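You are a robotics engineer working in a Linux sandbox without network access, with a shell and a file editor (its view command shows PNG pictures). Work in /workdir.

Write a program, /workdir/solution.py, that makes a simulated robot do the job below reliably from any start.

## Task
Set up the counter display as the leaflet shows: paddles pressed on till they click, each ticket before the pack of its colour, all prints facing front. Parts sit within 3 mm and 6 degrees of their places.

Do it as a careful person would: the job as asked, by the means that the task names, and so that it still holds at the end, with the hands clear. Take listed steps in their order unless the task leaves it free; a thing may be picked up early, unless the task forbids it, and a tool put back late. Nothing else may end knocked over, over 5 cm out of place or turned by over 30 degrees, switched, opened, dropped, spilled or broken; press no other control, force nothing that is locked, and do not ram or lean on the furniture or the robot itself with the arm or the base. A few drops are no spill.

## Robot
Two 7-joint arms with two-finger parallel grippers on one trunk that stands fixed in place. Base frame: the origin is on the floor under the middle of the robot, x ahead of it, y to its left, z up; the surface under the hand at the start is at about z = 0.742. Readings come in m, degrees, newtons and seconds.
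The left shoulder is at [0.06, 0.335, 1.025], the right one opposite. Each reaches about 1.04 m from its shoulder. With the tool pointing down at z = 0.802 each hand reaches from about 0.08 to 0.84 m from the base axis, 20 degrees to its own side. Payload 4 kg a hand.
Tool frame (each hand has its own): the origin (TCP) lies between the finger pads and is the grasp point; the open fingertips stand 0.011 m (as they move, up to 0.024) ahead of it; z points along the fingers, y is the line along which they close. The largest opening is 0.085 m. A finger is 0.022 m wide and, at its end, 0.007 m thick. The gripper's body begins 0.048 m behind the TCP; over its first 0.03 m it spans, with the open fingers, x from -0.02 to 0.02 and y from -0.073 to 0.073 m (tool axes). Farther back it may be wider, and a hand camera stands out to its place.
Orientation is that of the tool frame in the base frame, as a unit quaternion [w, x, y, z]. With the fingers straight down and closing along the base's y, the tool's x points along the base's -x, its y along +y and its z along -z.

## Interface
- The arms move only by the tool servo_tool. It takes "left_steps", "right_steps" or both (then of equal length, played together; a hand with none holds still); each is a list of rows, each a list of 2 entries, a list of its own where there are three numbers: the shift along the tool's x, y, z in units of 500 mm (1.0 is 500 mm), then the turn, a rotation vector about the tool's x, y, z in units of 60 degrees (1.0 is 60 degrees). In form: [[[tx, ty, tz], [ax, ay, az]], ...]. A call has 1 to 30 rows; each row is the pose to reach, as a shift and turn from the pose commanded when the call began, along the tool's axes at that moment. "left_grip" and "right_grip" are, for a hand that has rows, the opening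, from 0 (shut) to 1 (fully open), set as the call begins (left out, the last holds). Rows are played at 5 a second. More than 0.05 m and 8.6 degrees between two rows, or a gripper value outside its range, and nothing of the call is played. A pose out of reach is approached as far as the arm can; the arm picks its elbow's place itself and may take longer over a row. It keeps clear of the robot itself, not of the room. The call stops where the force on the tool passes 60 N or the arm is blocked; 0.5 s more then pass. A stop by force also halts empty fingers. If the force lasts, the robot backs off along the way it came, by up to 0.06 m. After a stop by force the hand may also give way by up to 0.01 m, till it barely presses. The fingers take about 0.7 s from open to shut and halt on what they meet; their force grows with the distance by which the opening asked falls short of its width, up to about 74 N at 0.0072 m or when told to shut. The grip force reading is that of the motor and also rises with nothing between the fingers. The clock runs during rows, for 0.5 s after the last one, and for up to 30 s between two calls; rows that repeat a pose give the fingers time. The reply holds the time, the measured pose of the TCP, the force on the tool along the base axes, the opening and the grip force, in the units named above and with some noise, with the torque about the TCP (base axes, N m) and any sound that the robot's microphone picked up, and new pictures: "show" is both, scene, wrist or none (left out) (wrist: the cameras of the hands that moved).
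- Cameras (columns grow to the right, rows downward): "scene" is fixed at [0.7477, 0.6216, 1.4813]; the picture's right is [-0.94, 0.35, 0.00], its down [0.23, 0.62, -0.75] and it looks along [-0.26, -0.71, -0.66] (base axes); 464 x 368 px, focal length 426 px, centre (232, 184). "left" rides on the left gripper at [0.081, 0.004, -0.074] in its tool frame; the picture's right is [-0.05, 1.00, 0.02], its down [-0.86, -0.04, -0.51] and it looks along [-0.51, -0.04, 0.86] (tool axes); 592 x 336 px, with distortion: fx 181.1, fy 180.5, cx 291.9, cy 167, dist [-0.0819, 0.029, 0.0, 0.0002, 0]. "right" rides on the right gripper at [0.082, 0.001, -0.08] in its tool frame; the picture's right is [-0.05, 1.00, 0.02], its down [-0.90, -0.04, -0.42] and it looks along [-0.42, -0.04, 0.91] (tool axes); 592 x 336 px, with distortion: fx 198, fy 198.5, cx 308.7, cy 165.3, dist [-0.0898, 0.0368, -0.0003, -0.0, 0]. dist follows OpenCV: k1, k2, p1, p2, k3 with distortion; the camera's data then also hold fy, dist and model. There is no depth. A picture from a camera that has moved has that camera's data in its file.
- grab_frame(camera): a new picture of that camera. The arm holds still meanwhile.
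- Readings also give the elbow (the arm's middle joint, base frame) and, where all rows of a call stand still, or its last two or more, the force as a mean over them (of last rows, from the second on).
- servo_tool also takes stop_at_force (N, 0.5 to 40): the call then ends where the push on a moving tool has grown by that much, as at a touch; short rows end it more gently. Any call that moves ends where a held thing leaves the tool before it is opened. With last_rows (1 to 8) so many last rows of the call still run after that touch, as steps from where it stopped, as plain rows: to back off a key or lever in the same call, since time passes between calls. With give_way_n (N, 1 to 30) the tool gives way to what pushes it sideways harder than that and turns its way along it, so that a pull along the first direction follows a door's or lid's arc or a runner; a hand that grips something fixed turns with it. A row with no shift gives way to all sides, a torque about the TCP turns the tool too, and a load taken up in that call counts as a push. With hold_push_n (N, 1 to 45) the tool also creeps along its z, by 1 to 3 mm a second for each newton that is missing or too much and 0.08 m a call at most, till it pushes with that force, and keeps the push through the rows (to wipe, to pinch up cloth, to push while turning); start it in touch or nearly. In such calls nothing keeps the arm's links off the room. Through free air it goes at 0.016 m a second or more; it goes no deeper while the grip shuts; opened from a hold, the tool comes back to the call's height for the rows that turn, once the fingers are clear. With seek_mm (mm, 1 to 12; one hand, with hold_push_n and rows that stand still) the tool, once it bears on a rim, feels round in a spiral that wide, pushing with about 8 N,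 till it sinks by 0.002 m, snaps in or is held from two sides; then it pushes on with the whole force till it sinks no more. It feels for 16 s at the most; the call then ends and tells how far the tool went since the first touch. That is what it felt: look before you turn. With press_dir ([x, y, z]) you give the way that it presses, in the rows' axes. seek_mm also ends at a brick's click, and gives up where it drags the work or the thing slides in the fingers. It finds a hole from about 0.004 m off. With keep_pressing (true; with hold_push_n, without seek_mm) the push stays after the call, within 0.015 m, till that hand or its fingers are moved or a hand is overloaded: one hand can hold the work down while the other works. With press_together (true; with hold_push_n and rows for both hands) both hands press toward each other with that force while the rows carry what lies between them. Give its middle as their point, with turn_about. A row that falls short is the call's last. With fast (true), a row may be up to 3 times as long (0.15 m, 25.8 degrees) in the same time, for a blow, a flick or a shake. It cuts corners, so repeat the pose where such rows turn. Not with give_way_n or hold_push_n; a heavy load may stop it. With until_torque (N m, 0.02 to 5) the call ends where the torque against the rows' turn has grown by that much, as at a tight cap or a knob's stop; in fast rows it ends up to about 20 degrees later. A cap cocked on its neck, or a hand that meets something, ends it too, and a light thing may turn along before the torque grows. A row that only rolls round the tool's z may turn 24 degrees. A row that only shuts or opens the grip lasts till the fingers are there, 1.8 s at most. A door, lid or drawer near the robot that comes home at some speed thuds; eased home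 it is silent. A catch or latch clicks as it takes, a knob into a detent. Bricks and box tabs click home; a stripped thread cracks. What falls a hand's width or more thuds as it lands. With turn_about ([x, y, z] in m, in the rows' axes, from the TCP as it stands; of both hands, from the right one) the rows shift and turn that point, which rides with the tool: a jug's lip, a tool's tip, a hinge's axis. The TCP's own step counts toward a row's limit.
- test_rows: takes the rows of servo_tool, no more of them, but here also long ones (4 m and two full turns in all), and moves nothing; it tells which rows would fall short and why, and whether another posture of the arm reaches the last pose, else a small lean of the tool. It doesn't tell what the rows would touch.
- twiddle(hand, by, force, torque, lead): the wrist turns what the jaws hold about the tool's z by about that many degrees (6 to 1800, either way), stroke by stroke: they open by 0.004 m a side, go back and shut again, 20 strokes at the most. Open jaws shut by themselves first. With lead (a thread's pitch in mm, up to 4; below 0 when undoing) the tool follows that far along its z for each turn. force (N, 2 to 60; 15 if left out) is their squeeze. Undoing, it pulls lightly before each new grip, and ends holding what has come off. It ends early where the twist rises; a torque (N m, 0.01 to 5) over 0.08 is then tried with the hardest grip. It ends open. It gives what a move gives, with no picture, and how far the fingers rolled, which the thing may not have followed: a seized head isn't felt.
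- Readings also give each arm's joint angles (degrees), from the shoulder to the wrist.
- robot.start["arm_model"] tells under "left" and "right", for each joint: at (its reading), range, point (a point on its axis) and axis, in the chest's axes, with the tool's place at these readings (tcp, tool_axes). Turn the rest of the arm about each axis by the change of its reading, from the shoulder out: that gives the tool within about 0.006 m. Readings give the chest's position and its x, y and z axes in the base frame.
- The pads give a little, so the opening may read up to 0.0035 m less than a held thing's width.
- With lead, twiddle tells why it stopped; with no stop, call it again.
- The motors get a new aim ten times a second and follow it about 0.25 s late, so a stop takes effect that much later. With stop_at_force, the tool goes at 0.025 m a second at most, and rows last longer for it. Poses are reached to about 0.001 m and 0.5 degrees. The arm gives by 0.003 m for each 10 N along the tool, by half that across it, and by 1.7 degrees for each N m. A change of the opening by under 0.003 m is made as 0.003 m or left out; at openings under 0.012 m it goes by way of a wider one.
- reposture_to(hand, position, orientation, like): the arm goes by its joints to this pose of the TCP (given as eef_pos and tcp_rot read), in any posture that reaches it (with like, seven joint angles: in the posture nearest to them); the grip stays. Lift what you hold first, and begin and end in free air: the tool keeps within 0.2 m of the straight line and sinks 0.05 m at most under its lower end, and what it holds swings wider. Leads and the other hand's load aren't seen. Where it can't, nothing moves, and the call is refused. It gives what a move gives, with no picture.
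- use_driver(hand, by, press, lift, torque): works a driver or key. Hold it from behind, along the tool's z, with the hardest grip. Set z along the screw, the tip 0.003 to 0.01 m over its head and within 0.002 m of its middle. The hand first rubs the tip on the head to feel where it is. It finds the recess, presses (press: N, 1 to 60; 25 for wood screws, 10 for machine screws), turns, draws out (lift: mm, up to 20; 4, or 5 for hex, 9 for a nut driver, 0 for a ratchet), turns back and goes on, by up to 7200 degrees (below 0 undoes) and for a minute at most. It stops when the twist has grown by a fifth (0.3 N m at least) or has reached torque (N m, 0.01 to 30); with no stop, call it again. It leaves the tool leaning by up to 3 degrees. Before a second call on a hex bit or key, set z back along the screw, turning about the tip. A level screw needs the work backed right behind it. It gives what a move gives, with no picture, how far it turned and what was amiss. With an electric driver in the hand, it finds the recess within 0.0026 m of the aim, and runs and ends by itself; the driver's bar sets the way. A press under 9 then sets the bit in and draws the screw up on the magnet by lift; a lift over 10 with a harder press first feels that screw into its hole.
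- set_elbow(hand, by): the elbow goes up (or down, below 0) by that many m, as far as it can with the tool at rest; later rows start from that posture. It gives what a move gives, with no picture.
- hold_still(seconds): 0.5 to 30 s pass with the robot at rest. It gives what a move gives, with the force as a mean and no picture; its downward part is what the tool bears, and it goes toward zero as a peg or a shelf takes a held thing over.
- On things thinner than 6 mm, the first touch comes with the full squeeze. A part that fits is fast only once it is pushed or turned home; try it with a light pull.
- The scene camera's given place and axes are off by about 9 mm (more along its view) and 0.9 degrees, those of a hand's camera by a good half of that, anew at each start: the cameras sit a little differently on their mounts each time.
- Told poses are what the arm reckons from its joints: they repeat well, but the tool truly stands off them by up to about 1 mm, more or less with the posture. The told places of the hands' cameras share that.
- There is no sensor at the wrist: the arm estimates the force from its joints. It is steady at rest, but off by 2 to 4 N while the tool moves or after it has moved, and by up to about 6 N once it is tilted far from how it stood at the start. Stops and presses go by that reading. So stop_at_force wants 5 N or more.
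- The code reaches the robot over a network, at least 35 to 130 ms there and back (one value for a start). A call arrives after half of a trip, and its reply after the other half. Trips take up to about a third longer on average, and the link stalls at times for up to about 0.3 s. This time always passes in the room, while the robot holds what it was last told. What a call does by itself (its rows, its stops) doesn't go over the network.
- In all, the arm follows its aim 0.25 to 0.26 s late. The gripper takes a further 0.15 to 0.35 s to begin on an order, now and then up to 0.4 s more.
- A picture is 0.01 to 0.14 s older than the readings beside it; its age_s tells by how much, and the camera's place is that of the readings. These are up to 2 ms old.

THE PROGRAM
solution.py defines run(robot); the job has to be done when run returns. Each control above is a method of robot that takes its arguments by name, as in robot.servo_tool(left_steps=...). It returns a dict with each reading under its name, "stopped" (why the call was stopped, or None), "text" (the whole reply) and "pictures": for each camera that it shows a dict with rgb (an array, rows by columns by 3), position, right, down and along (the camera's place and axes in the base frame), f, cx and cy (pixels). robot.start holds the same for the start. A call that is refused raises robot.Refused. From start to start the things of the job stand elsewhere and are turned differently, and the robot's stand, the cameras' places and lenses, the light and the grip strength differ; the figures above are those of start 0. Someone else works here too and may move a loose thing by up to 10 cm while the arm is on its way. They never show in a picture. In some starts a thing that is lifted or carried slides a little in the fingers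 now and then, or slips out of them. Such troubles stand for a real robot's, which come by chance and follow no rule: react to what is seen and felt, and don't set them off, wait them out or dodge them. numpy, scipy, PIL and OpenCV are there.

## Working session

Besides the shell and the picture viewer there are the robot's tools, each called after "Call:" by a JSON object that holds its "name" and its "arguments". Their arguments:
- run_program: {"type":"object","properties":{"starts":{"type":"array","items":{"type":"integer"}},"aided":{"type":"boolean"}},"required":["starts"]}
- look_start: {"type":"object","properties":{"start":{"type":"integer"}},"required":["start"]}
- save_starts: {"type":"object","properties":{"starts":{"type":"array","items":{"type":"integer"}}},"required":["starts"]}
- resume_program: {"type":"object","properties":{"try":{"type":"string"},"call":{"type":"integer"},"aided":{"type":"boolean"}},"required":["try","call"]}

Start 0 reads:
clock: 0.0
left_eef_pos: [0.529, 0.1251, 0.9853]
left_tcp_rot: [0.0, 0.001, 1.0, 0.0]
left_contact_force: [-0.2, 0.0, -0.1]
left_torque: [0.0, -0.05, -0.01]
left_finger_gap: 0.0852
left_grip_force: 0.1
left_joint angles: [3.4, 34.7, -35.5, 76.2, 20.0, 75.2, 140.9]
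left_elbow: [0.2969, 0.322, 1.3731]
right_eef_pos: [0.4702, -0.273, 1.0626]
right_tcp_rot: [0.0, 0.001, 1.0, 0.0]
right_contact_force: [0.1, -0.1, -0.1]
right_torque: [0.03, 0.01, 0.0]
right_finger_gap: 0.0852
right_grip_force: 0.0
right_joint angles: [-37.8, 32.5, -77.1, 85.0, 31.6, 87.3, 141.4]
right_elbow: [0.228, -0.4728, 1.383]
chest position: [-0.0001, 0.0001, 1.0248]
chest axes: [[1.0, -0.0004, 0.0], [0.0004, 1.0, 0.0], [0.0, 0.0, 1.0]]
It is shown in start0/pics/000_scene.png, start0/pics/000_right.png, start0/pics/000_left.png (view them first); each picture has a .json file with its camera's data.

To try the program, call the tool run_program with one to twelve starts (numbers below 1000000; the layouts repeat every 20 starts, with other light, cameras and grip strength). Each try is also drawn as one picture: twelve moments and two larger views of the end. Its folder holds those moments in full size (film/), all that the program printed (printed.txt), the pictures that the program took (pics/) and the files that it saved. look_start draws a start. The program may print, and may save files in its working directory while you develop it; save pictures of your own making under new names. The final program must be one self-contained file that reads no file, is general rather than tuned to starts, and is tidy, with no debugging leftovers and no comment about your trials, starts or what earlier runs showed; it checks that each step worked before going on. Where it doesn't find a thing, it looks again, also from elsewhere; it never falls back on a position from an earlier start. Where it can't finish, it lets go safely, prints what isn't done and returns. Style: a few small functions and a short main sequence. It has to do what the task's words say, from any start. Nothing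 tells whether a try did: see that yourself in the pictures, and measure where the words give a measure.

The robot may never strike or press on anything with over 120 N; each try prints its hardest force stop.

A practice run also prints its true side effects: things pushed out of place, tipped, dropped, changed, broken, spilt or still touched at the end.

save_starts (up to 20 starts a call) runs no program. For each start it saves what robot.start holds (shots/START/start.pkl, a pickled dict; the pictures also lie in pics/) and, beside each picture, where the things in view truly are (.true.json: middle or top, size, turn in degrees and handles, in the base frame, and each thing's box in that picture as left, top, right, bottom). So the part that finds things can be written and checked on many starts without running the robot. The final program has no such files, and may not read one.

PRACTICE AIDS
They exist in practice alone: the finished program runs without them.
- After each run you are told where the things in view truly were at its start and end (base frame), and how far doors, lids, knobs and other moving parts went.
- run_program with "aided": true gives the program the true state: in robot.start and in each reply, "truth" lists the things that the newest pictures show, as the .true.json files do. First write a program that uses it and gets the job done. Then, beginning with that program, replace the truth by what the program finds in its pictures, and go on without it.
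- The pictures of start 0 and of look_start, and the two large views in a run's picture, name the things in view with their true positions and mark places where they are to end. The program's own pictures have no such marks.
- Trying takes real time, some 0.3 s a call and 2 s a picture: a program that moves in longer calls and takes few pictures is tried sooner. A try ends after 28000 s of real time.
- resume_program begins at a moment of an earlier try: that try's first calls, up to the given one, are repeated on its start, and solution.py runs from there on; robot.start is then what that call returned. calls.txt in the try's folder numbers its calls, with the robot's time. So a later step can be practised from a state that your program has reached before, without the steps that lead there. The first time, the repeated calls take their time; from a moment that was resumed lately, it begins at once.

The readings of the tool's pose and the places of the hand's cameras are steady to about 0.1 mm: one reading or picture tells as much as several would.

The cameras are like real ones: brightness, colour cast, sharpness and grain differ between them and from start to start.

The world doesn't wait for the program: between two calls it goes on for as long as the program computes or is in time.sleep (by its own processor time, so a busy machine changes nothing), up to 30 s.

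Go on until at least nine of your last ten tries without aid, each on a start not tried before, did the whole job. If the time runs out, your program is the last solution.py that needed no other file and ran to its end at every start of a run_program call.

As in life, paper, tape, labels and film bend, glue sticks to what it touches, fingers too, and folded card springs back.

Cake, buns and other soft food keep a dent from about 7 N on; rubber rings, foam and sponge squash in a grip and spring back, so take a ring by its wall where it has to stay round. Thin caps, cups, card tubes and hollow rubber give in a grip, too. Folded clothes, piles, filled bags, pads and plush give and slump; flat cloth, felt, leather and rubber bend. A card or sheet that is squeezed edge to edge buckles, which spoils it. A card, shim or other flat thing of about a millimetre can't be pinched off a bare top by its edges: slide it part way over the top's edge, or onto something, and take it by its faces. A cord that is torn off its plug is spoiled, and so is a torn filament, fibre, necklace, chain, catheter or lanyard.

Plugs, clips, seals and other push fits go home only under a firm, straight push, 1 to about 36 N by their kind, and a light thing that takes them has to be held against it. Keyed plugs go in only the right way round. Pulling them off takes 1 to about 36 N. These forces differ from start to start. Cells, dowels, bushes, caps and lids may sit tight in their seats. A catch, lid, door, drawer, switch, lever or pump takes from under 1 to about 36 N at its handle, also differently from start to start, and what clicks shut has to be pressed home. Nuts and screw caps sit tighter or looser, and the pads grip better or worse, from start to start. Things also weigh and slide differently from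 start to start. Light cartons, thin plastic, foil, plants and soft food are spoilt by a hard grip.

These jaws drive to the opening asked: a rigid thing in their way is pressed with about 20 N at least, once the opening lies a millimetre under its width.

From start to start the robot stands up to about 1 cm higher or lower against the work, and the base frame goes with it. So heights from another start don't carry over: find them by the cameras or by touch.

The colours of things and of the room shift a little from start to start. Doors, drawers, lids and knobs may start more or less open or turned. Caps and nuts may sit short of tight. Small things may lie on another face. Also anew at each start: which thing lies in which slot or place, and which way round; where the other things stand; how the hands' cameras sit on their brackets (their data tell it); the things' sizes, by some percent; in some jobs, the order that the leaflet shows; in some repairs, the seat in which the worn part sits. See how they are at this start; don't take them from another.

```bash
cd /workdir; ls -laR . | head -50; cat start0/pics/*.json; nproc; python3 -V
```

```text
.:
total 16
drwxr-xr-x  4 agent agent 4096 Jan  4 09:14 .
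drwxr-xr-x 22 root  root  4096 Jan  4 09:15 ..
drwxr-xr-x  2 agent agent 4096 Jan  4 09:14 pics
drwxr-xr-x  3 agent agent 4096 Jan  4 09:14 start0

./pics:
total 8
drwxr-xr-x 2 agent agent 4096 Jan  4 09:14 .
drwxr-xr-x 4 agent agent 4096 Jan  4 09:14 ..

./start0:
total 12
drwxr-xr-x 3 agent agent 4096 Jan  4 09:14 .
drwxr-xr-x 4 agent agent 4096 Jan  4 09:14 ..
drwxr-xr-x 2 agent agent 4096 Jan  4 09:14 pics

./start0/pics:
total 924
drwxr-xr-x 2 agent agent   4096 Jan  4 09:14 .
drwxr-xr-x 3 agent agent   4096 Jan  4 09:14 ..
-rw-r--r-- 1 agent agent    272 Jan  1  1970 000_left.json
-rw-r--r-- 1 agent agent 329500 Jan  1  1970 000_left.png
-rw-r--r-- 1 agent agent    278 Jan  1  1970 000_right.json
-rw-r--r-- 1 agent agent 314709 Jan  1  1970 000_right.png
-rw-r--r-- 1 agent agent    198 Jan  1  1970 000_scene.json
-rw-r--r-- 1 agent agent 274648 Jan  1  1970 000_scene.png
{"position": [0.4468, 0.129, 1.0593], "right": [0.0533, 0.9984, -0.0175], "down": [0.8622, -0.0371, 0.5052], "along": [0.5038, -0.042, -0.8628], "f": 181.1, "cx": 291.9, "cy": 167.0, "fy": 180.5, "dist": [-0.0819, 0.029, 0.0, 0.0002, 0], "model": "radial", "age_s": 0.046}{"position": [0.3868, -0.2713, 1.1433], "right": [0.0545, 0.9983, -0.0219], "down": [0.9055, -0.0402, 0.4224], "along": [0.4208, -0.0429, -0.9062], "f": 198.0, "cx": 308.7, "cy": 165.3, "fy": 198.5, "dist": [-0.0898, 0.0368, -0.0003, -0.0, 0], "model": "radial", "age_s": 0.041}{"position": [0.7477, 0.6216, 1.4813], "right": [-0.9382, 0.3462, 0.0], "down": [0.2279, 0.6175, -0.7528], "along": [-0.2606, -0.7063, -0.6582], "f": 425.5, "cx": 232.0, "cy": 184.0, "age_s": 0.081}2
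Python 3.13.15
```

View /workdir/start0/pics/000_scene.png

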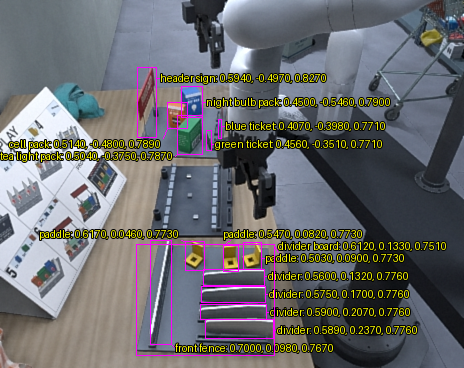

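View /workdir/start0/pics/000_right.png

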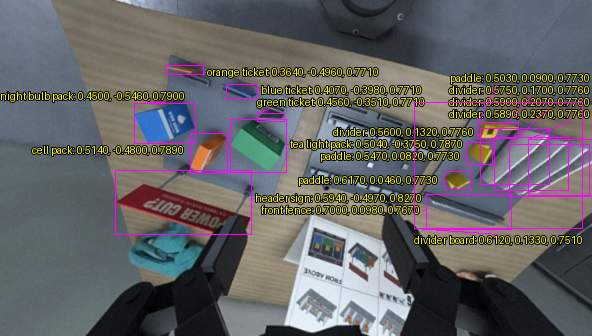

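View /workdir/start0/pics/000_left.png

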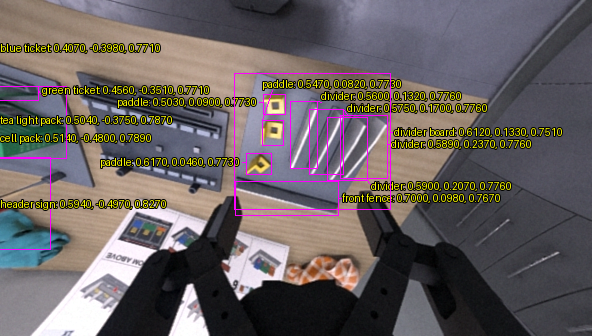

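Call:
{"name": "save_starts", "arguments": {"starts": [0,1,2,3,4,5,6,7]}}

```text
shots/0: start.pkl, pics/000_scene.true.json, pics/000_right.true.json, pics/000_left.true.json
shots/1: start.pkl, pics/000_scene.true.json, pics/000_right.true.json, pics/000_left.true.json
shots/2: start.pkl, pics/000_scene.true.json, pics/000_right.true.json, pics/000_left.true.json
shots/3: start.pkl, pics/000_scene.true.json, pics/000_right.true.json, pics/000_left.true.json
shots/4: start.pkl, pics/000_scene.true.json, pics/000_right.true.json, pics/000_left.true.json
shots/5: start.pkl, pics/000_scene.true.json, pics/000_right.true.json, pics/000_left.true.json
shots/6: start.pkl, pics/000_scene.true.json, pics/000_right.true.json, pics/000_left.true.json
shots/7: start.pkl, pics/000_scene.true.json, pics/000_right.true.json, pics/000_left.true.json
```

Call:
{"name": "look_start", "arguments": {"start": 1}}

```text
clock: 0.0
left_eef_pos: [0.5295, 0.1232, 1.0264]
left_tcp_rot: [0.0, 0.0, 1.0, 0.0]
left_contact_force: [0.0, 0.0, 0.0]
left_torque: [0.0, 0.0, 0.0]
left_finger_gap: 0.0853
left_grip_force: 0.1
left_joint angles: [4.5, 33.1, -35.0, 70.6, 18.5, 81.6, 142.3]
left_elbow: [0.2871, 0.3191, 1.3791]
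right_eef_pos: [0.5228, -0.3059, 1.0206]
right_tcp_rot: [0.001, 0.001, 1.0, 0.0]
right_contact_force: [0.1, 0.1, 0.0]
right_torque: [0.0, 0.0, 0.01]
right_finger_gap: 0.0853
right_grip_force: 0.1
right_joint angles: [-35.3, 39.2, -71.0, 81.7, 36.9, 84.6, 145.2]
right_elbow: [0.2671, -0.4891, 1.3551]
chest position: [0.0, 0.0003, 1.025]
chest axes: [[1.0, 0.0, 0.0], [0.0, 1.0, 0.0], [0.0, 0.0, 1.0]]
pictures: runs/002_start1/pics/000_scene.png, runs/002_start1/pics/000_right.png, runs/002_start1/pics/000_left.png
```

```bash
cd /workdir; ls -R shots/0; cat shots/0/pics/000_scene.true.json; echo; cat shots/0/pics/000_right.true.json; python3 -c "
import pickle
s=pickle.load(open('shots/0/start.pkl','rb'))
for k,v in s.items():
    if k!='pictures': print(k,v)
for k,v in s['pictures'].items(): print(k,{a:(b if a!='rgb' else b.shape) for a,b in v.items()})
"; pip list 2>/dev/null
```

```text
shots/0:
pics
start.pkl

shots/0/pics:
000_left.json
000_left.png
000_left.true.json
000_right.json
000_right.png
000_right.true.json
000_scene.json
000_scene.png
000_scene.true.json
{"time_s": 0.0, "things": [{"name": "divider", "centre": [0.589, 0.237, 0.776], "size": [0.004, 0.122, 0.053], "yaw": 65.0, "tilt": 0, "foot_top_z": [0.75, 0.803], "box": [205, 319, 273, 338]}, {"name": "divider", "centre": [0.59, 0.207, 0.776], "size": [0.004, 0.122, 0.053], "yaw": 68.0, "tilt": 0, "foot_top_z": [0.75, 0.803], "box": [200, 304, 266, 319]}, {"name": "divider", "centre": [0.575, 0.17, 0.776], "size": [0.004, 0.122, 0.053], "yaw": 68.0, "tilt": 0, "foot_top_z": [0.75, 0.803], "box": [201, 286, 265, 302]}, {"name": "divider", "centre": [0.56, 0.132, 0.776], "size": [0.004, 0.122, 0.053], "yaw": 68.0, "tilt": 0, "foot_top_z": [0.75, 0.803], "box": [203, 269, 264, 285]}, {"name": "cell pack", "centre":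 [0.514, -0.48, 0.789], "size": [0.052, 0.019, 0.078], "yaw": 143.0, "tilt": 0, "foot_top_z": [0.75, 0.828], "box": [167, 102, 187, 128]}, {"name": "orange ticket", "centre": [0.364, -0.496, 0.771], "size": [0.044, 0.003, 0.042], "yaw": 75.0, "tilt": 0, "foot_top_z": [0.75, 0.792]}, {"name": "tea light pack", "centre": [0.504, -0.375, 0.787], "size": [0.082, 0.038, 0.074], "yaw": 48.0, "tilt": 0, "foot_top_z": [0.75, 0.824], "box": [177, 115, 202, 154]}, {"name": "green ticket", "centre": [0.456, -0.351, 0.771], "size": [0.044, 0.003, 0.042], "yaw": 85.0, "tilt": 0, "foot_top_z": [0.75, 0.792], "box": [206, 130, 211, 150]}, {"name": "night bulb pack", "centre": [0.45, -0.546, 0.79], "size": [0.052, 0.046, 0.081], "yaw": -176.0, "tilt": 0, "foot_top_z": [0.75, 0.831], "box": [181, 86, 202, 117]}, {"name": "blue ticket", "centre": [0.407, -0.398, 0.771], "size": [0.044, 0.003, 0.042], "yaw": 64.0, "tilt": 0, "foot_top_z": [0.75, 0.792], "box": [218, 119, 221, 138]}, {"name": "front fence", "centre": [0.7, 0.098, 0.767], "size": [0.229, 0.004, 0.034], "yaw": 68.0, "tilt": 0, "foot_top_z": [0.75, 0.784], "box": [150, 240, 171, 344]}, {"name": "header sign", "centre": [0.594, -0.497, 0.827], "size": [0.21, 0.008, 0.155], "yaw": -113.0, "tilt": 0, "foot_top_z": [0.75, 0.904], "box": [137, 67, 156, 137]}, {"name": "paddle", "centre": [0.503, 0.09, 0.773], "size": [0.029, 0.031, 0.048], "yaw": -92.0, "tilt": 0, "foot_top_z": [0.75, 0.797], "box": [243, 242, 261, 269]}, {"name": "paddle", "centre": [0.547, 0.082, 0.773], "size": [0.029, 0.031, 0.048], "yaw": -12.0, "tilt": 0, "foot_top_z": [0.75, 0.797], "box": [223, 245, 238, 271]}, {"name": "paddle", "centre": [0.617, 0.046, 0.773], "size": [0.029, 0.031, 0.048], "yaw": -53.0, "tilt": 0, "foot_top_z": [0.75, 0.797], "box": [185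, 241, 204, 270]}, {"name": "divider board", "centre": [0.612, 0.133, 0.751], "size": [0.248, 0.248, 0.017], "yaw": -112.0, "tilt": 0, "foot_top_z": [0.742, 0.759], "box": [136, 244, 274, 355]}]}
{"time_s": 0.0, "things": [{"name": "divider", "centre": [0.589, 0.237, 0.776], "size": [0.004, 0.122, 0.053], "yaw": 65.0, "tilt": 0, "foot_top_z": [0.75, 0.803], "box": [528, 139, 615, 195]}, {"name": "divider", "centre": [0.59, 0.207, 0.776], "size": [0.004, 0.122, 0.053], "yaw": 68.0, "tilt": 0, "foot_top_z": [0.75, 0.803], "box": [509, 144, 589, 196]}, {"name": "divider", "centre": [0.575, 0.17, 0.776], "size": [0.004, 0.122, 0.053], "yaw": 68.0, "tilt": 0, "foot_top_z": [0.75, 0.803], "box": [494, 137, 568, 190]}, {"name": "divider", "centre": [0.56, 0.132, 0.776], "size": [0.004, 0.122, 0.053], "yaw": 68.0, "tilt": 0, "foot_top_z": [0.75, 0.803], "box": [480, 128, 549, 184]}, {"name": "cell pack", "centre": [0.514, -0.48, 0.789], "size": [0.052, 0.019, 0.078], "yaw": 143.0, "tilt": 0, "foot_top_z": [0.75, 0.828], "box": [190, 133, 227, 173]}, {"name": "orange ticket", "centre": [0.364, -0.496, 0.771], "size": [0.044, 0.003, 0.042], "yaw": 75.0, "tilt": 0, "foot_top_z": [0.75, 0.792], "box": [166, 65, 203, 74]}, {"name": "tea light pack", "centre": [0.504, -0.375, 0.787], "size": [0.082, 0.038, 0.074], "yaw": 48.0, "tilt": 0, "foot_top_z": [0.75, 0.824], "box": [230, 119, 286, 172]}, {"name": "green ticket", "centre": [0.456, -0.351, 0.771], "size": [0.044, 0.003, 0.042], "yaw": 85.0, "tilt": 0, "foot_top_z": [0.75, 0.792], "box": [257, 113, 284, 121]}, {"name": "night bulb pack", "centre": [0.45, -0.546, 0.79], "size": [0.052, 0.046, 0.081], "yaw": -176.0, "tilt": 0, "foot_top_z": [0.75, 0.831], "box": [134, 103, 195, 143]}, {"name": "blue ticket", "centre": [0.407, -0.398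, 0.771], "size": [0.044, 0.003, 0.042], "yaw": 64.0, "tilt": 0, "foot_top_z": [0.75, 0.792], "box": [226, 84, 257, 98]}, {"name": "front fence", "centre": [0.7, 0.098, 0.767], "size": [0.229, 0.004, 0.034], "yaw": 68.0, "tilt": 0, "foot_top_z": [0.75, 0.784], "box": [426, 194, 511, 229]}, {"name": "header sign", "centre": [0.594, -0.497, 0.827], "size": [0.21, 0.008, 0.155], "yaw": -113.0, "tilt": 0, "foot_top_z": [0.75, 0.904], "box": [115, 170, 251, 234]}, {"name": "paddle", "centre": [0.503, 0.09, 0.773], "size": [0.029, 0.031, 0.048], "yaw": -92.0, "tilt": 0, "foot_top_z": [0.75, 0.797], "box": [477, 122, 518, 138]}, {"name": "paddle", "centre": [0.547, 0.082, 0.773], "size": [0.029, 0.031, 0.048], "yaw": -12.0, "tilt": 0, "foot_top_z": [0.75, 0.797], "box": [466, 142, 492, 164]}, {"name": "paddle", "centre": [0.617, 0.046, 0.773], "size": [0.029, 0.031, 0.048], "yaw": -53.0, "tilt": 0, "foot_top_z": [0.75, 0.797], "box": [444, 171, 470, 189]}, {"name": "divider board", "centre": [0.612, 0.133, 0.751], "size": [0.248, 0.248, 0.017], "yaw": -112.0, "tilt": 0, "foot_top_z": [0.742, 0.759], "box": [414, 102, 582, 228]}]}stopped None
text clock: 0.0
left_eef_pos: [0.529, 0.1251, 0.9853]
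left_tcp_rot: [0.0, 0.001, 1.0, 0.0]
left_contact_force: [-0.2, 0.0, -0.1]
left_torque: [0.0, -0.05, -0.01]
left_finger_gap: 0.0852
left_grip_force: 0.1
left_joint angles: [3.4, 34.7, -35.5, 76.2, 20.0, 75.2, 140.9]
left_elbow: [0.2969, 0.322, 1.3731]
right_eef_pos: [0.4702, -0.273, 1.0626]
right_tcp_rot: [0.0, 0.001, 1.0, 0.0]
right_contact_force: [0.1, -0.1, -0.1]
right_torque: [0.03, 0.01, 0.0]
right_finger_gap: 0.0852
right_grip_force: 0.0
right_joint angles: [-37.8, 32.5, -77.1, 85.0, 31.6, 87.3, 141.4]
right_elbow: [0.228, -0.4728, 1.383]
chest position: [-0.0001, 0.0001, 1.0248]
chest axes: [[1.0, -0.0004, 0.0], [0.0004, 1.0, 0.0], [0.0, 0.0, 1.0]]
clock 0.0
left_eef_pos [0.529, 0.1251, 0.9853]
left_tcp_rot [0.0, 0.001, 1.0, 0.0]
left_contact_force [-0.2, 0.0, -0.1]
left_torque [0.0, -0.05, -0.01]
left_finger_gap 0.0852
left_grip_force 0.1
left_joint angles [3.4, 34.7, -35.5, 76.2, 20.0, 75.2, 140.9]
left_elbow [0.2969, 0.322, 1.3731]
right_eef_pos [0.4702, -0.273, 1.0626]
right_tcp_rot [0.0, 0.001, 1.0, 0.0]
right_contact_force [0.1, -0.1, -0.1]
right_torque [0.03, 0.01, 0.0]
right_finger_gap 0.0852
right_grip_force 0.0
right_joint angles [-37.8, 32.5, -77.1, 85.0, 31.6, 87.3, 141.4]
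right_elbow [0.228, -0.4728, 1.383]
chest position [-0.0001, 0.0001, 1.0248]
chest axes [[1.0, -0.0004, 0.0], [0.0004, 1.0, 0.0], [0.0, 0.0, 1.0]]
arm_model {'left': {'at': [3.43, 34.71, -35.51, 76.24, 19.98, 75.21, 140.92], 'range': [[-175.0, 175.0], [-126.0, 126.0], [-175.0, 175.0], [2.0, 145.0], [-175.0, 175.0], [-117.0, 117.0], [-175.0, 175.0]], 'point': [[0.06, 0.33, -0.1284], [0.0603, 0.3354, 0.0], [0.1803, 0.3346, 0.1729], [0.2965, 0.3224, 0.348], [0.4495, 0.1903, 0.297], [0.5289, 0.1255, 0.27], [0.5288, 0.1253, 0.1026]], 'axis': [[0.0, 0.0, -1.0], [0.0597, 0.9982, 0.0], [0.5684, -0.034, 0.822], [0.5253, 0.784, -0.3307], [0.7503, -0.6101, -0.2547], [0.6308, 0.7759, -0.0003], [0.0003, -0.0006, -1.0]], 'slides': [False, False, False, False, False, False, False], 'tcp': [0.5289, 0.1252, -0.0395], 'tool_axes': [[-1.0, 0.0005, -0.0003], [0.0005, 1.0, -0.0006], [0.0003, -0.0006, -1.0]]}, 'right': {'at': [-37.79, 32.46, -77.07, 84.96, 31.61, 87.35, 141.37], 'range': [[-175.0, 175.0], [-126.0, 126.0], [-175.0, 175.0], [2.0, 145.0], [-175.0, 175.0], [-117.0, 117.0], [-175.0, 175.0]], 'point': [[0.06, -0.33, -0.1284], [0.0567, -0.3342, 0.0], [0.142, -0.4085, 0.1775], [0.228, -0.4734, 0.3583], [0.3875, -0.3392, 0.3522], [0.4701, -0.273, 0.3474], [0.4701, -0.2729, 0.1799]], 'axis': [[0.0, 0.0, 1.0], [0.6128, 0.7902, 0.0], [-0.4242, 0.329, -0.8437], [-0.5127, 0.6808, 0.5232], [-0.7809, -0.623, 0.0455], [-0.6237, 0.7817, -0.0004], [-0.0009, -0.0002, 1.0]], 'slides': [False, False, False, False, False, False, False], 'tcp': [0.4703, -0.2728, 0.0379], 'tool_axes': [[-1.0, 0.0007, -0.0009], [0.0007, 1.0, 0.0002], [0.0009, 0.0002, -1.0]]}}
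scene {'position': array([0.7477, 0.6216, 1.4813]), 'right': array([-0.9382,  0.3462,  0.    ]), 'down': array([ 0.2279,  0.6175, -0.7528]), 'along': array([-0.2606, -0.7063, -0.6582]), 'f': 425.5, 'cx': 232.0, 'cy': 184.0, 'age_s': 0.081, 'rgb': (368, 464, 3)}
right {'position': array([ 0.3868, -0.2713,  1.1433]), 'right': array([ 0.0545,  0.9983, -0.0219]), 'down': array([ 0.9055, -0.0402,  0.4224]), 'along': array([ 0.4208, -0.0429, -0.9062]), 'f': 198.0, 'cx': 308.7, 'cy': 165.3, 'fy': 198.5, 'dist': array([-0.0898,  0.0368, -0.0003, -0.    ,  0.    ]), 'model': 'radial', 'age_s': 0.041, 'rgb': (336, 592, 3)}
left {'position': array([0.4468, 0.129 , 1.0593]), 'right': array([ 0.0533,  0.9984, -0.0175]), 'down': array([ 0.8622, -0.0371,  0.5052]), 'along': array([ 0.5038, -0.042 , -0.8628]), 'f': 181.1, 'cx': 291.9, 'cy': 167.0, 'fy': 180.5, 'dist': array([-0.0819,  0.029 ,  0.    ,  0.0002,  0.    ]), 'model': 'radial', 'age_s': 0.046, 'rgb': (336, 592, 3)}
```

```bash
cd /workdir; cat > mont.py <<'E'
import pickle,cv2,numpy as np,sys
ims=[]
for i in range(8):
    s=pickle.load(open(f'shots/{i}/start.pkl','rb'))
    ims.append(s['pictures']['scene']['rgb'][...,::-1])
m=np.vstack([np.hstack(ims[:4]),np.hstack(ims[4:])])
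cv2.imwrite('pics/m.png',m)
s=pickle.load(open(f'shots/0/start.pkl','rb'))
cv2.imwrite('pics/s0.png',cv2.resize(s['pictures']['scene']['rgb'][...,::-1],None,fx=3,fy=3,interpolation=cv2.INTER_CUBIC))
E
python3 mont.py
```

```text
(no output)
```

View /workdir/pics/m.png

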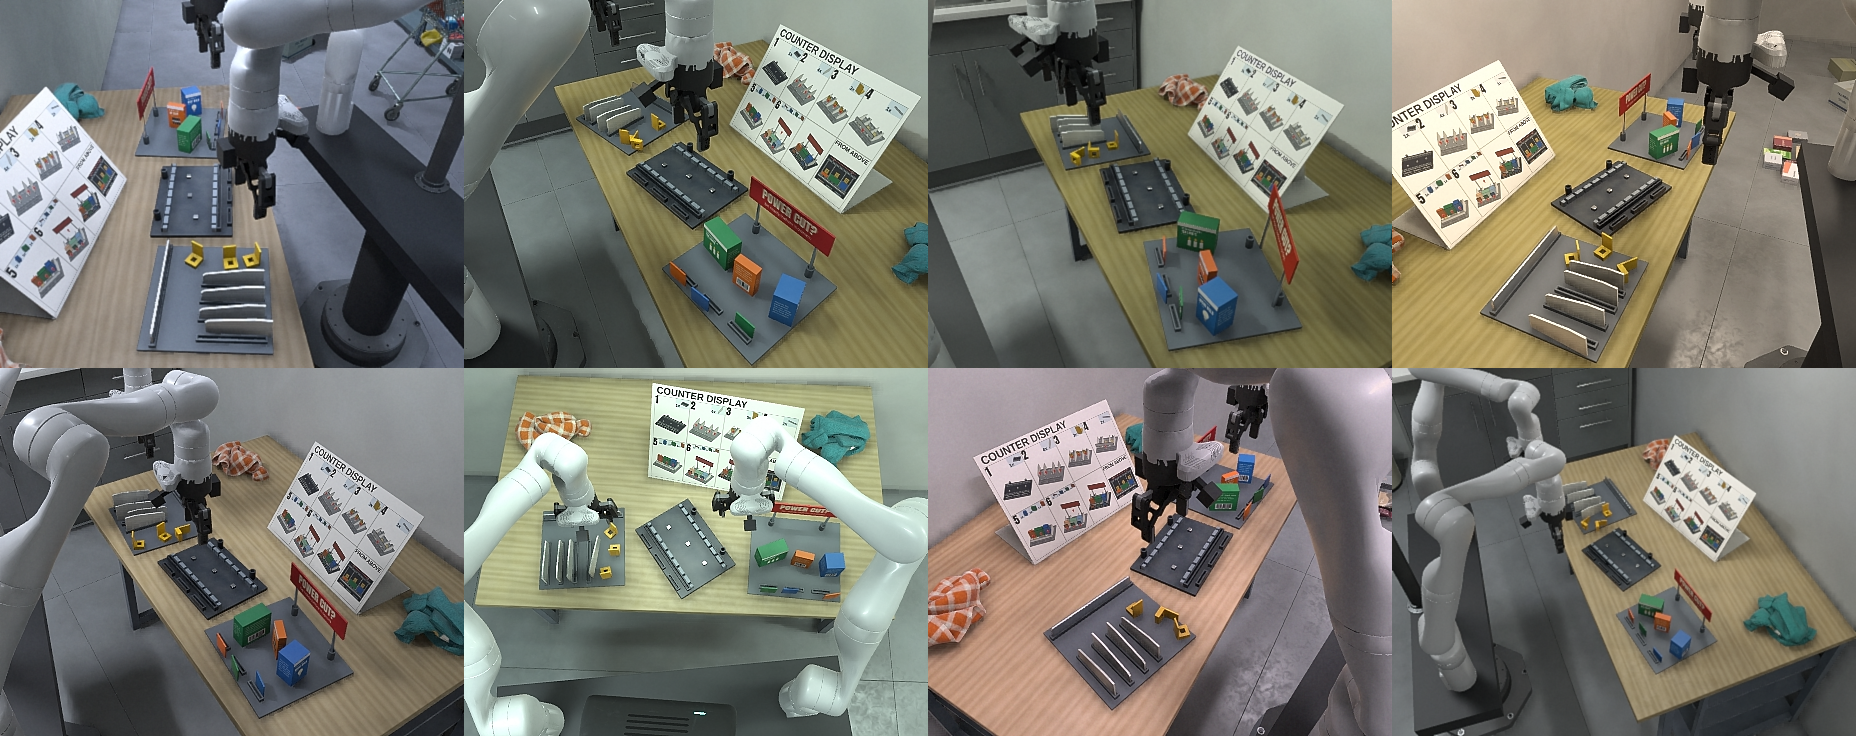

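View /workdir/pics/s0.png

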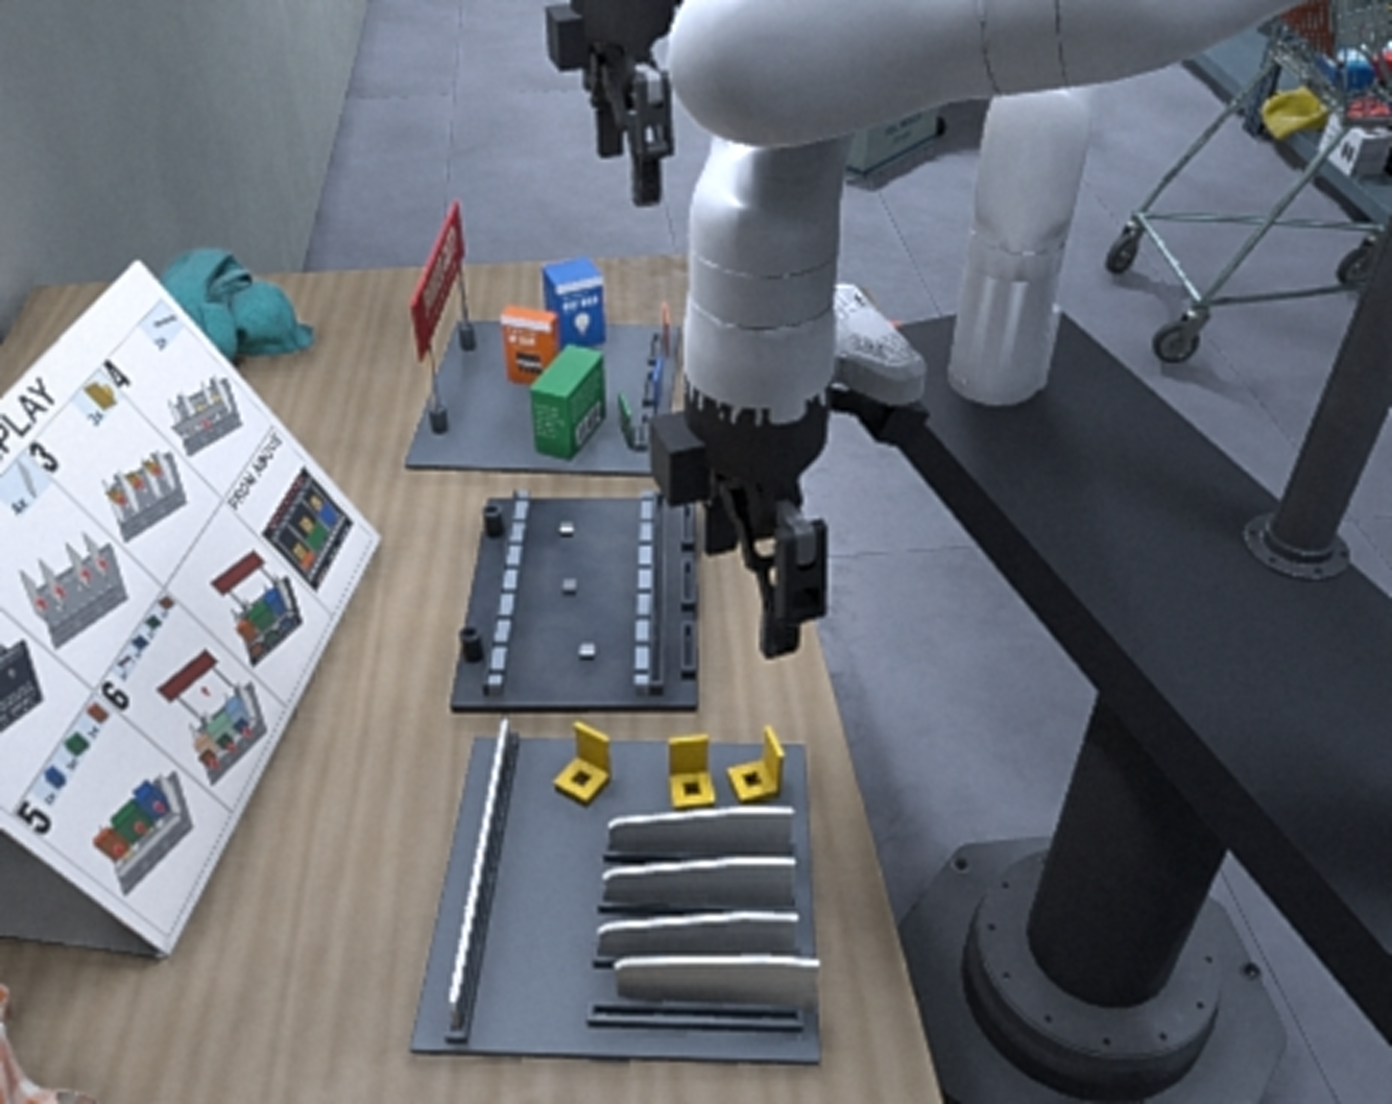

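View /workdir/runs/002_start1/pics/000_scene.png

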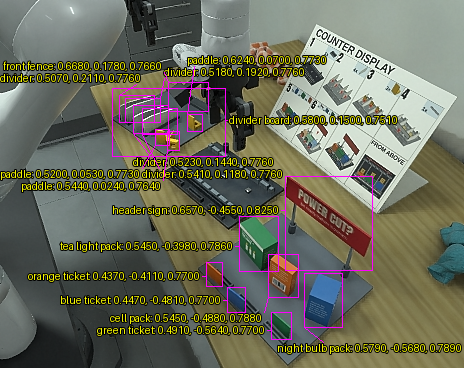

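```bash
cd /workdir; ls -R runs; python3 - <<'E'
import json,glob
for i in range(8):
    T={}
    for f in glob.glob(f'shots/{i}/pics/*.true.json'):
        d=json.load(open(f))
        for t in d['things']:
            t.pop('box',None)
            T[(t['name'],tuple(t.get('centre',t.get('top',[]))))]=t
    print('start',i)
    for k in sorted(T): 
        t=T[k]
        print('  ',*[v for v in t.values()])
    if i==2: break
E
python3 -c "import cv2,scipy,numpy;print(cv2.__version__,scipy.__version__,numpy.__version__)"; python3 -c "import matplotlib"; python3 -c "import torch"; python3 -c "import numba"; which gcc; free -g
```

```text
runs:
002_start1

runs/002_start1:
pics

runs/002_start1/pics:
000_left.json
000_left.png
000_right.json
000_right.png
000_scene.json
000_scene.png
start 0
   blue ticket [0.407, -0.398, 0.771] [0.044, 0.003, 0.042] 64.0 0 [0.75, 0.792]
   cell pack [0.514, -0.48, 0.789] [0.052, 0.019, 0.078] 143.0 0 [0.75, 0.828]
   divider [0.56, 0.132, 0.776] [0.004, 0.122, 0.053] 68.0 0 [0.75, 0.803]
   divider [0.575, 0.17, 0.776] [0.004, 0.122, 0.053] 68.0 0 [0.75, 0.803]
   divider [0.589, 0.237, 0.776] [0.004, 0.122, 0.053] 65.0 0 [0.75, 0.803]
   divider [0.59, 0.207, 0.776] [0.004, 0.122, 0.053] 68.0 0 [0.75, 0.803]
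   divider board [0.612, 0.133, 0.751] [0.248, 0.248, 0.017] -112.0 0 [0.742, 0.759]
   front fence [0.7, 0.098, 0.767] [0.229, 0.004, 0.034] 68.0 0 [0.75, 0.784]
   green ticket [0.456, -0.351, 0.771] [0.044, 0.003, 0.042] 85.0 0 [0.75, 0.792]
   header sign [0.594, -0.497, 0.827] [0.21, 0.008, 0.155] -113.0 0 [0.75, 0.904]
   night bulb pack [0.45, -0.546, 0.79] [0.052, 0.046, 0.081] -176.0 0 [0.75, 0.831]
   orange ticket [0.364, -0.496, 0.771] [0.044, 0.003, 0.042] 75.0 0 [0.75, 0.792]
   paddle [0.503, 0.09, 0.773] [0.029, 0.031, 0.048] -92.0 0 [0.75, 0.797]
   paddle [0.547, 0.082, 0.773] [0.029, 0.031, 0.048] -12.0 0 [0.75, 0.797]
   paddle [0.617, 0.046, 0.773] [0.029, 0.031, 0.048] -53.0 0 [0.75, 0.797]
   tea light pack [0.504, -0.375, 0.787] [0.082, 0.038, 0.074] 48.0 0 [0.75, 0.824]
start 1
   blue ticket [0.447, -0.481, 0.77] [0.043, 0.003, 0.041] 109.0 0 [0.75, 0.79]
   cell pack [0.545, -0.488, 0.788] [0.051, 0.019, 0.076] 109.0 0 [0.75, 0.826]
   divider [0.507, 0.211, 0.776] [0.004, 0.119, 0.052] 106.0 0 [0.75, 0.802]
   divider [0.518, 0.192, 0.776] [0.004, 0.119, 0.052] 107.0 0 [0.75, 0.802]
   divider [0.523, 0.144, 0.776] [0.004, 0.119, 0.052] 107.0 0 [0.75, 0.802]
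   divider [0.541, 0.118, 0.776] [0.004, 0.119, 0.052] 108.0 0 [0.75, 0.802]
   divider board [0.58, 0.15, 0.751] [0.241, 0.241, 0.017] -72.0 0 [0.742, 0.759]
   front fence [0.668, 0.178, 0.766] [0.222, 0.004, 0.033] 108.0 0 [0.75, 0.783]
   green ticket [0.491, -0.564, 0.77] [0.043, 0.003, 0.041] 105.0 0 [0.75, 0.79]
   header sign [0.657, -0.455, 0.825] [0.204, 0.007, 0.15] -79.0 2 [0.75, 0.9]
   night bulb pack [0.579, -0.568, 0.789] [0.05, 0.044, 0.079] 34.0 0 [0.75, 0.828]
   orange ticket [0.437, -0.411, 0.77] [0.043, 0.003, 0.041] 106.0 0 [0.75, 0.79]
   paddle [0.52, 0.053, 0.773] [0.028, 0.03, 0.046] -46.0 0 [0.75, 0.796]
   paddle [0.544, 0.024, 0.764] [0.028, 0.03, 0.046] -35.0 90 [0.75, 0.778]
   paddle [0.624, 0.07, 0.773] [0.028, 0.03, 0.046] -75.0 0 [0.75, 0.796]
   tea light pack [0.545, -0.398, 0.786] [0.08, 0.037, 0.072] -85.0 0 [0.75, 0.822]
start 2
   blue ticket [0.467, -0.355, 0.763] [0.044, 0.003, 0.043] 78.0 0 [0.742, 0.784]
   cell pack [0.55, -0.388, 0.781] [0.053, 0.019, 0.079] -113.0 0 [0.742, 0.821]
   divider [0.596, 0.232, 0.769] [0.004, 0.124, 0.054] 76.0 0 [0.742, 0.796]
   divider [0.605, 0.341, 0.769] [0.004, 0.124, 0.054] 75.0 0 [0.742, 0.796]
   divider [0.606, 0.271, 0.769] [0.004, 0.124, 0.054] 76.0 0 [0.742, 0.796]
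   divider [0.616, 0.31, 0.769] [0.004, 0.124, 0.054] 76.0 0 [0.742, 0.796]
   divider board [0.648, 0.24, 0.742] [0.251, 0.251, 0.017] -104.0 0 [0.734, 0.751]
   front fence [0.741, 0.216, 0.759] [0.232, 0.004, 0.035] 76.0 0 [0.742, 0.776]
   green ticket [0.478, -0.402, 0.763] [0.044, 0.003, 0.043] -124.0 0 [0.742, 0.784]
   header sign [0.679, -0.435, 0.82] [0.213, 0.008, 0.157] -127.0 3 [0.741, 0.898]
   night bulb pack [0.515, -0.454, 0.783] [0.052, 0.046, 0.082] -90.0 0 [0.742, 0.824]
   orange ticket [0.529, -0.275, 0.763] [0.044, 0.003, 0.043] -123.0 0 [0.742, 0.784]
   paddle [0.55, 0.16, 0.756] [0.029, 0.031, 0.048] -109.0 90 [0.742, 0.771]
   paddle [0.598, 0.172, 0.756] [0.029, 0.031, 0.048] -56.0 90 [0.742, 0.771]
   paddle [0.659, 0.173, 0.766] [0.029, 0.031, 0.048] 73.0 0 [0.742, 0.79]
   tea light pack [0.61, -0.286, 0.779] [0.083, 0.039, 0.075] -53.0 0 [0.742, 0.817]
4.12.0 1.16.1 2.3.5
               total        used        free      shared  buff/cache   available
Mem:               3           0           3           0           0           3
Swap:              0           0           0Traceback (most recent call last):
  File "<string>", line 1, in <module>
    import matplotlib
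ModuleNotFoundError: No module named 'matplotlib'
Traceback (most recent call last):
  File "<string>", line 1, in <module>
    import torch
ModuleNotFoundError: No module named 'torch'
Traceback (most recent call last):
  File "<string>", line 1, in <module>
    import numba
ModuleNotFoundError: No module named 'numba'
which: no gcc in (/usr/local/sbin:/usr/local/bin:/usr/sbin:/usr/bin:/sbin:/bin)
```

Call:
{"name": "save_starts", "arguments": {"starts": [8,9,10,11,12,13,14,15,16,17,18,19,20,21,22,40]}}

```text
shots/8: start.pkl, pics/000_scene.true.json, pics/000_right.true.json, pics/000_left.true.json
shots/9: start.pkl, pics/000_scene.true.json, pics/000_right.true.json, pics/000_left.true.json
shots/10: start.pkl, pics/000_scene.true.json, pics/000_right.true.json, pics/000_left.true.json
shots/11: start.pkl, pics/000_scene.true.json, pics/000_right.true.json, pics/000_left.true.json
shots/12: start.pkl, pics/000_scene.true.json, pics/000_right.true.json, pics/000_left.true.json
shots/13: start.pkl, pics/000_scene.true.json, pics/000_right.true.json, pics/000_left.true.json
shots/14: start.pkl, pics/000_scene.true.json, pics/000_right.true.json, pics/000_left.true.json
shots/15: start.pkl, pics/000_scene.true.json, pics/000_right.true.json, pics/000_left.true.json
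shots/16: start.pkl, pics/000_scene.true.json, pics/000_right.true.json, pics/000_left.true.json
shots/17: start.pkl, pics/000_scene.true.json, pics/000_right.true.json, pics/000_left.true.json
shots/18: start.pkl, pics/000_scene.true.json, pics/000_right.true.json, pics/000_left.true.json
shots/19: start.pkl, pics/000_scene.true.json, pics/000_right.true.json, pics/000_left.true.json
shots/20: start.pkl, pics/000_scene.true.json, pics/000_right.true.json, pics/000_left.true.json
shots/21: start.pkl, pics/000_scene.true.json, pics/000_right.true.json, pics/000_left.true.json
shots/22: start.pkl, pics/000_scene.true.json, pics/000_right.true.json, pics/000_left.true.json
shots/40: start.pkl, pics/000_scene.true.json, pics/000_right.true.json, pics/000_left.true.json
```

```bash
cd /workdir; cat > tr.py <<'E'
import json,glob,pickle,os
def truth(i):
    T={}
    for f in glob.glob(f'shots/{i}/pics/*.true.json'):
        d=json.load(open(f))
        for t in d['things']:
            t.pop('box',None)
            T[(t['name'],tuple(t.get('centre',t.get('top',[]))))]=t
    return [T[k] for k in sorted(T)]
def start(i): return pickle.load(open(f'shots/{i}/start.pkl','rb'))
def allstarts(): return sorted(int(x) for x in os.listdir('shots'))
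E
python3 - <<'E'
from tr import *
import cv2,numpy as np
for i in allstarts():
    T=truth(i)
    o=[]
    for t in T:
        if t['name'] in('divider board','header sign'): o.append(f"{t['name'][:9]} {t['centre'][:2]} s{t['size'][0]} y{t['yaw']} t{t['tilt']} z{t['foot_top_z'][0]}")
    print(i,len(T),o,[(t['tilt'],round(t['foot_top_z'][1]-t['foot_top_z'][0],3)) for t in T if t['name']=='paddle'],[(t['name'],t['tilt']) for t in T if t['tilt']>4 and t['name']!='paddle'])
print(set(t['name'] for i in allstarts() for t in truth(i)))
ims=[start(i)['pictures']['scene']['rgb'][...,::-1] for i in allstarts()[8:]]
print([i.shape for i in ims][:3])
cv2.imwrite('pics/m.png',np.vstack([np.hstack(ims[k:k+4]) for k in range(0,16,4)]))
for i in allstarts():
    s=start(i); print(i,s['left_eef_pos'],s['right_eef_pos'],[(p['rgb'].shape[:2],p['f']) for p in s['pictures'].values()],s['pictures']['scene']['position'])
E
```

```text
0 16 ['divider b [0.612, 0.133] s0.248 y-112.0 t0 z0.742', 'header si [0.594, -0.497] s0.21 y-113.0 t0 z0.75'] [(0, 0.047), (0, 0.047), (0, 0.047)] []
1 16 ['divider b [0.58, 0.15] s0.241 y-72.0 t0 z0.742', 'header si [0.657, -0.455] s0.204 y-79.0 t2 z0.75'] [(0, 0.046), (90, 0.028), (0, 0.046)] []
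2 16 ['divider b [0.648, 0.24] s0.251 y-104.0 t0 z0.734', 'header si [0.679, -0.435] s0.213 y-127.0 t3 z0.741'] [(90, 0.029), (90, 0.029), (0, 0.048)] []
3 16 ['header si [0.676, -0.411] s0.207 y-103.0 t2 z0.744'] [(90, 0.028), (0, 0.047), (0, 0.047)] []
4 16 ['divider b [0.549, 0.343] s0.254 y-85.0 t0 z0.733', 'header si [0.77, -0.252] s0.215 y-84.0 t2 z0.741'] [(0, 0.049), (0, 0.049), (90, 0.029)] []
5 16 ['divider b [0.544, 0.229] s0.247 y-92.0 t0 z0.731', 'header si [0.553, -0.41] s0.209 y-101.0 t2 z0.739'] [(0, 0.047), (0, 0.047), (0, 0.047)] []
6 16 ['header si [0.74, -0.228] s0.207 y-84.0 t2 z0.74'] [(0, 0.047), (90, 0.029), (0, 0.047)] []
7 16 ['divider b [0.664, 0.289] s0.24 y-78.0 t0 z0.745', 'header si [0.826, -0.322] s0.203 y-77.0 t2 z0.752'] [(90, 0.028), (90, 0.028), (0, 0.047)] []
8 16 ['header si [0.617, -0.51] s0.219 y-84.0 t0 z0.757'] [(0, 0.05), (0, 0.05), (0, 0.05)] []
9 16 ['divider b [0.525, 0.238] s0.24 y-117.0 t0 z0.745', 'header si [0.519, -0.349] s0.203 y-77.0 t2 z0.752'] [(0, 0.046), (0, 0.046), (0, 0.046)] []
10 16 ['header si [0.753, -0.48] s0.205 y-107.0 t0 z0.74'] [(90, 0.028), (0, 0.046), (0, 0.046)] []
11 16 ['header si [0.656, -0.448] s0.204 y-84.0 t2 z0.746'] [(0, 0.046), (0, 0.046), (90, 0.028)] []
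12 16 ['divider b [0.531, 0.374] s0.248 y-82.0 t0 z0.74', 'header si [0.714, -0.251] s0.21 y-94.0 t2 z0.747'] [(0, 0.048), (0, 0.048), (0, 0.048)] []
13 16 ['divider b [0.539, 0.276] s0.246 y-69.0 t0 z0.746', 'header si [0.77, -0.324] s0.208 y-92.0 t2 z0.754'] [(0, 0.047), (0, 0.047), (0, 0.047)] []
14 16 ['header si [0.537, -0.549] s0.212 y-94.0 t0 z0.755'] [(90, 0.029), (0, 0.049), (0, 0.049)] []
15 16 ['divider b [0.595, 0.213] s0.251 y-68.0 t0 z0.73', 'header si [0.765, -0.362] s0.212 y-66.0 t0 z0.738'] [(0, 0.048), (0, 0.048), (90, 0.029)] []
16 16 ['header si [0.695, -0.304] s0.216 y-82.0 t2 z0.754'] [(0, 0.049), (0, 0.049), (90, 0.029)] []
17 16 ['divider b [0.54, 0.323] s0.248 y-92.0 t0 z0.749', 'header si [0.685, -0.269] s0.21 y-83.0 t2 z0.757'] [(90, 0.029), (0, 0.048), (0, 0.048)] []
18 16 ['divider b [0.558, 0.19] s0.253 y-102.0 t0 z0.735', 'header si [0.528, -0.412] s0.214 y-93.0 t2 z0.743'] [(0, 0.049), (0, 0.049), (90, 0.029)] []
19 16 ['header si [0.509, -0.576] s0.204 y-123.0 t2 z0.752'] [(0, 0.046), (0, 0.046), (0, 0.046)] []
20 16 ['divider b [0.612, 0.133] s0.248 y-112.0 t0 z0.742', 'header si [0.594, -0.497] s0.21 y-113.0 t0 z0.75'] [(0, 0.047), (0, 0.047), (0, 0.047)] []
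21 16 ['header si [0.656, -0.455] s0.204 y-79.0 t2 z0.75'] [(0, 0.046), (90, 0.028), (0, 0.046)] []
22 16 ['header si [0.679, -0.435] s0.213 y-127.0 t3 z0.741'] [(90, 0.029), (90, 0.029), (0, 0.048)] []
40 16 ['divider b [0.612, 0.133] s0.248 y-112.0 t0 z0.742', 'header si [0.592, -0.496] s0.21 y-113.0 t2 z0.75'] [(0, 0.047), (0, 0.047), (0, 0.047)] []
{'tea light pack', 'divider', 'blue ticket', 'green ticket', 'cell pack', 'divider board', 'orange ticket', 'front fence', 'goods board', 'paddle', 'night bulb pack', 'display base', 'header sign'}
[(368, 464, 3), (368, 464, 3), (368, 464, 3)]
0 [0.529, 0.1251, 0.9853] [0.4702, -0.273, 1.0626] [((368, 464), 425.5), ((336, 592), 198.0), ((336, 592), 181.1)] [0.7477 0.6216 1.4813]
1 [0.5295, 0.1232, 1.0264] [0.5228, -0.3059, 1.0206] [((368, 464), 428.7), ((336, 592), 190.1), ((336, 592), 198.3)] [ 0.2244 -0.8421  1.4718]
2 [0.5126, 0.1798, 0.9773] [0.4392, -0.1359, 1.0584] [((368, 464), 424.3), ((336, 592), 201.4), ((336, 592), 175.9)] [ 0.1534 -0.7875  1.4111]
3 [0.4291, 0.1639, 1.0687] [0.4859, -0.2434, 1.0292] [((368, 464), 416.2), ((336, 592), 196.0), ((336, 592), 199.7)] [0.4278 0.7475 1.3967]
4 [0.5343, 0.3509, 0.9976] [0.5375, -0.0836, 1.0221] [((368, 464), 505.5), ((336, 592), 239.4), ((336, 592), 228.2)] [ 0.2689 -0.9369  1.7163]
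5 [0.5184, 0.163, 0.9785] [0.5001, -0.2137, 1.0062] [((368, 464), 505.5), ((336, 592), 206.3), ((336, 592), 318.1)] [-0.0158 -0.047   2.1354]
6 [0.4635, 0.2834, 1.0564] [0.5335, -0.1048, 1.0183] [((368, 464), 407.7), ((336, 592), 188.0), ((336, 592), 260.0)] [0.1467 0.7053 1.51  ]
7 [0.4299, 0.1619, 1.0563] [0.4354, -0.1457, 1.0781] [((368, 464), 505.5), ((336, 592), 207.0), ((336, 592), 214.3)] [ 0.3334 -1.1683  2.217 ]
8 [0.3759, 0.0114, 1.0246] [0.5076, -0.4032, 1.0273] [((368, 464), 404.4), ((336, 592), 197.0), ((336, 592), 255.1)] [0.5752 0.5941 1.5205]
9 [0.4981, 0.2169, 1.0026] [0.495, -0.2241, 1.043] [((368, 464), 505.5), ((336, 592), 197.2), ((336, 592), 199.7)] [0.0981 0.8339 1.1077]
10 [0.4444, 0.6086, 1.0463] [0.454, -0.299, 1.0637] [((368, 464), 376.0), ((336, 592), 209.1), ((336, 592), 186.0)] [ 0.5111 -0.8138  1.5989]
11 [0.5327, 0.1081, 1.0198] [0.5086, -0.3667, 0.9916] [((368, 464), 460.4), ((336, 592), 195.6), ((336, 592), 200.6)] [0.0159 0.2727 1.6324]
12 [0.4687, 0.2747, 1.0626] [0.3738, -0.0452, 1.0604] [((368, 464), 505.5), ((336, 592), 187.1), ((336, 592), 197.3)] [-0.0273  0.9347  1.7199]
13 [0.5231, 0.2701, 1.0225] [0.4386, -0.1399, 1.061] [((368, 464), 391.2), ((336, 592), 259.2), ((336, 592), 170.4)] [ 0.2772 -0.7814  1.4239]
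14 [0.5411, 0.0527, 1.0926] [0.4769, -0.5332, 1.0097] [((368, 464), 418.0), ((336, 592), 209.0), ((336, 592), 178.7)] [0.3413 0.5739 1.4906]
15 [0.5029, 0.2046, 0.9987] [0.4787, -0.2575, 1.0659] [((368, 464), 505.5), ((336, 592), 179.1), ((336, 592), 189.1)] [0.133  0.6145 1.8947]
16 [0.4845, 0.2464, 1.0534] [0.4963, -0.2225, 1.0208] [((368, 464), 505.5), ((336, 592), 199.3), ((336, 592), 214.4)] [ 0.04   -1.005   2.2651]
17 [0.4299, 0.3329, 1.0804] [0.4539, -0.0749, 1.0826] [((368, 464), 425.4), ((336, 592), 207.8), ((336, 592), 191.9)] [ 0.1835 -0.6175  1.5111]
18 [0.5033, 0.2048, 1.0317] [0.4766, -0.2606, 1.0681] [((368, 464), 464.4), ((336, 592), 196.8), ((336, 592), 199.8)] [-1.0000e-03 -7.7960e-01  1.3896e+00]
19 [0.5392, 0.067, 1.0639] [0.5546, -0.4359, 1.0132] [((368, 464), 505.5), ((336, 592), 182.9), ((336, 592), 199.1)] [-0.8391 -0.9182  1.7918]
20 [0.5161, 0.1685, 0.9973] [0.4728, -0.2682, 1.0165] [((368, 464), 505.5), ((336, 592), 173.6), ((336, 592), 306.2)] [0.1764 0.9941 2.1703]
21 [0.4533, 0.0756, 1.0594] [0.5235, -0.3775, 1.0119] [((368, 464), 505.5), ((336, 592), 202.1), ((336, 592), 195.8)] [ 0.1834 -1.2016  1.5734]
22 [0.4943, 0.226, 1.0541] [0.5128, -0.1788, 0.9887] [((368, 464), 505.5), ((336, 592), 284.3), ((336, 592), 199.6)] [0.0659 0.8018 2.292 ]
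40 [0.5347, 0.0976, 1.0108] [0.412, -0.2049, 1.0798] [((368, 464), 505.5), ((336, 592), 195.2), ((336, 592), 215.4)] [0.4432 0.9513 2.2527]
```

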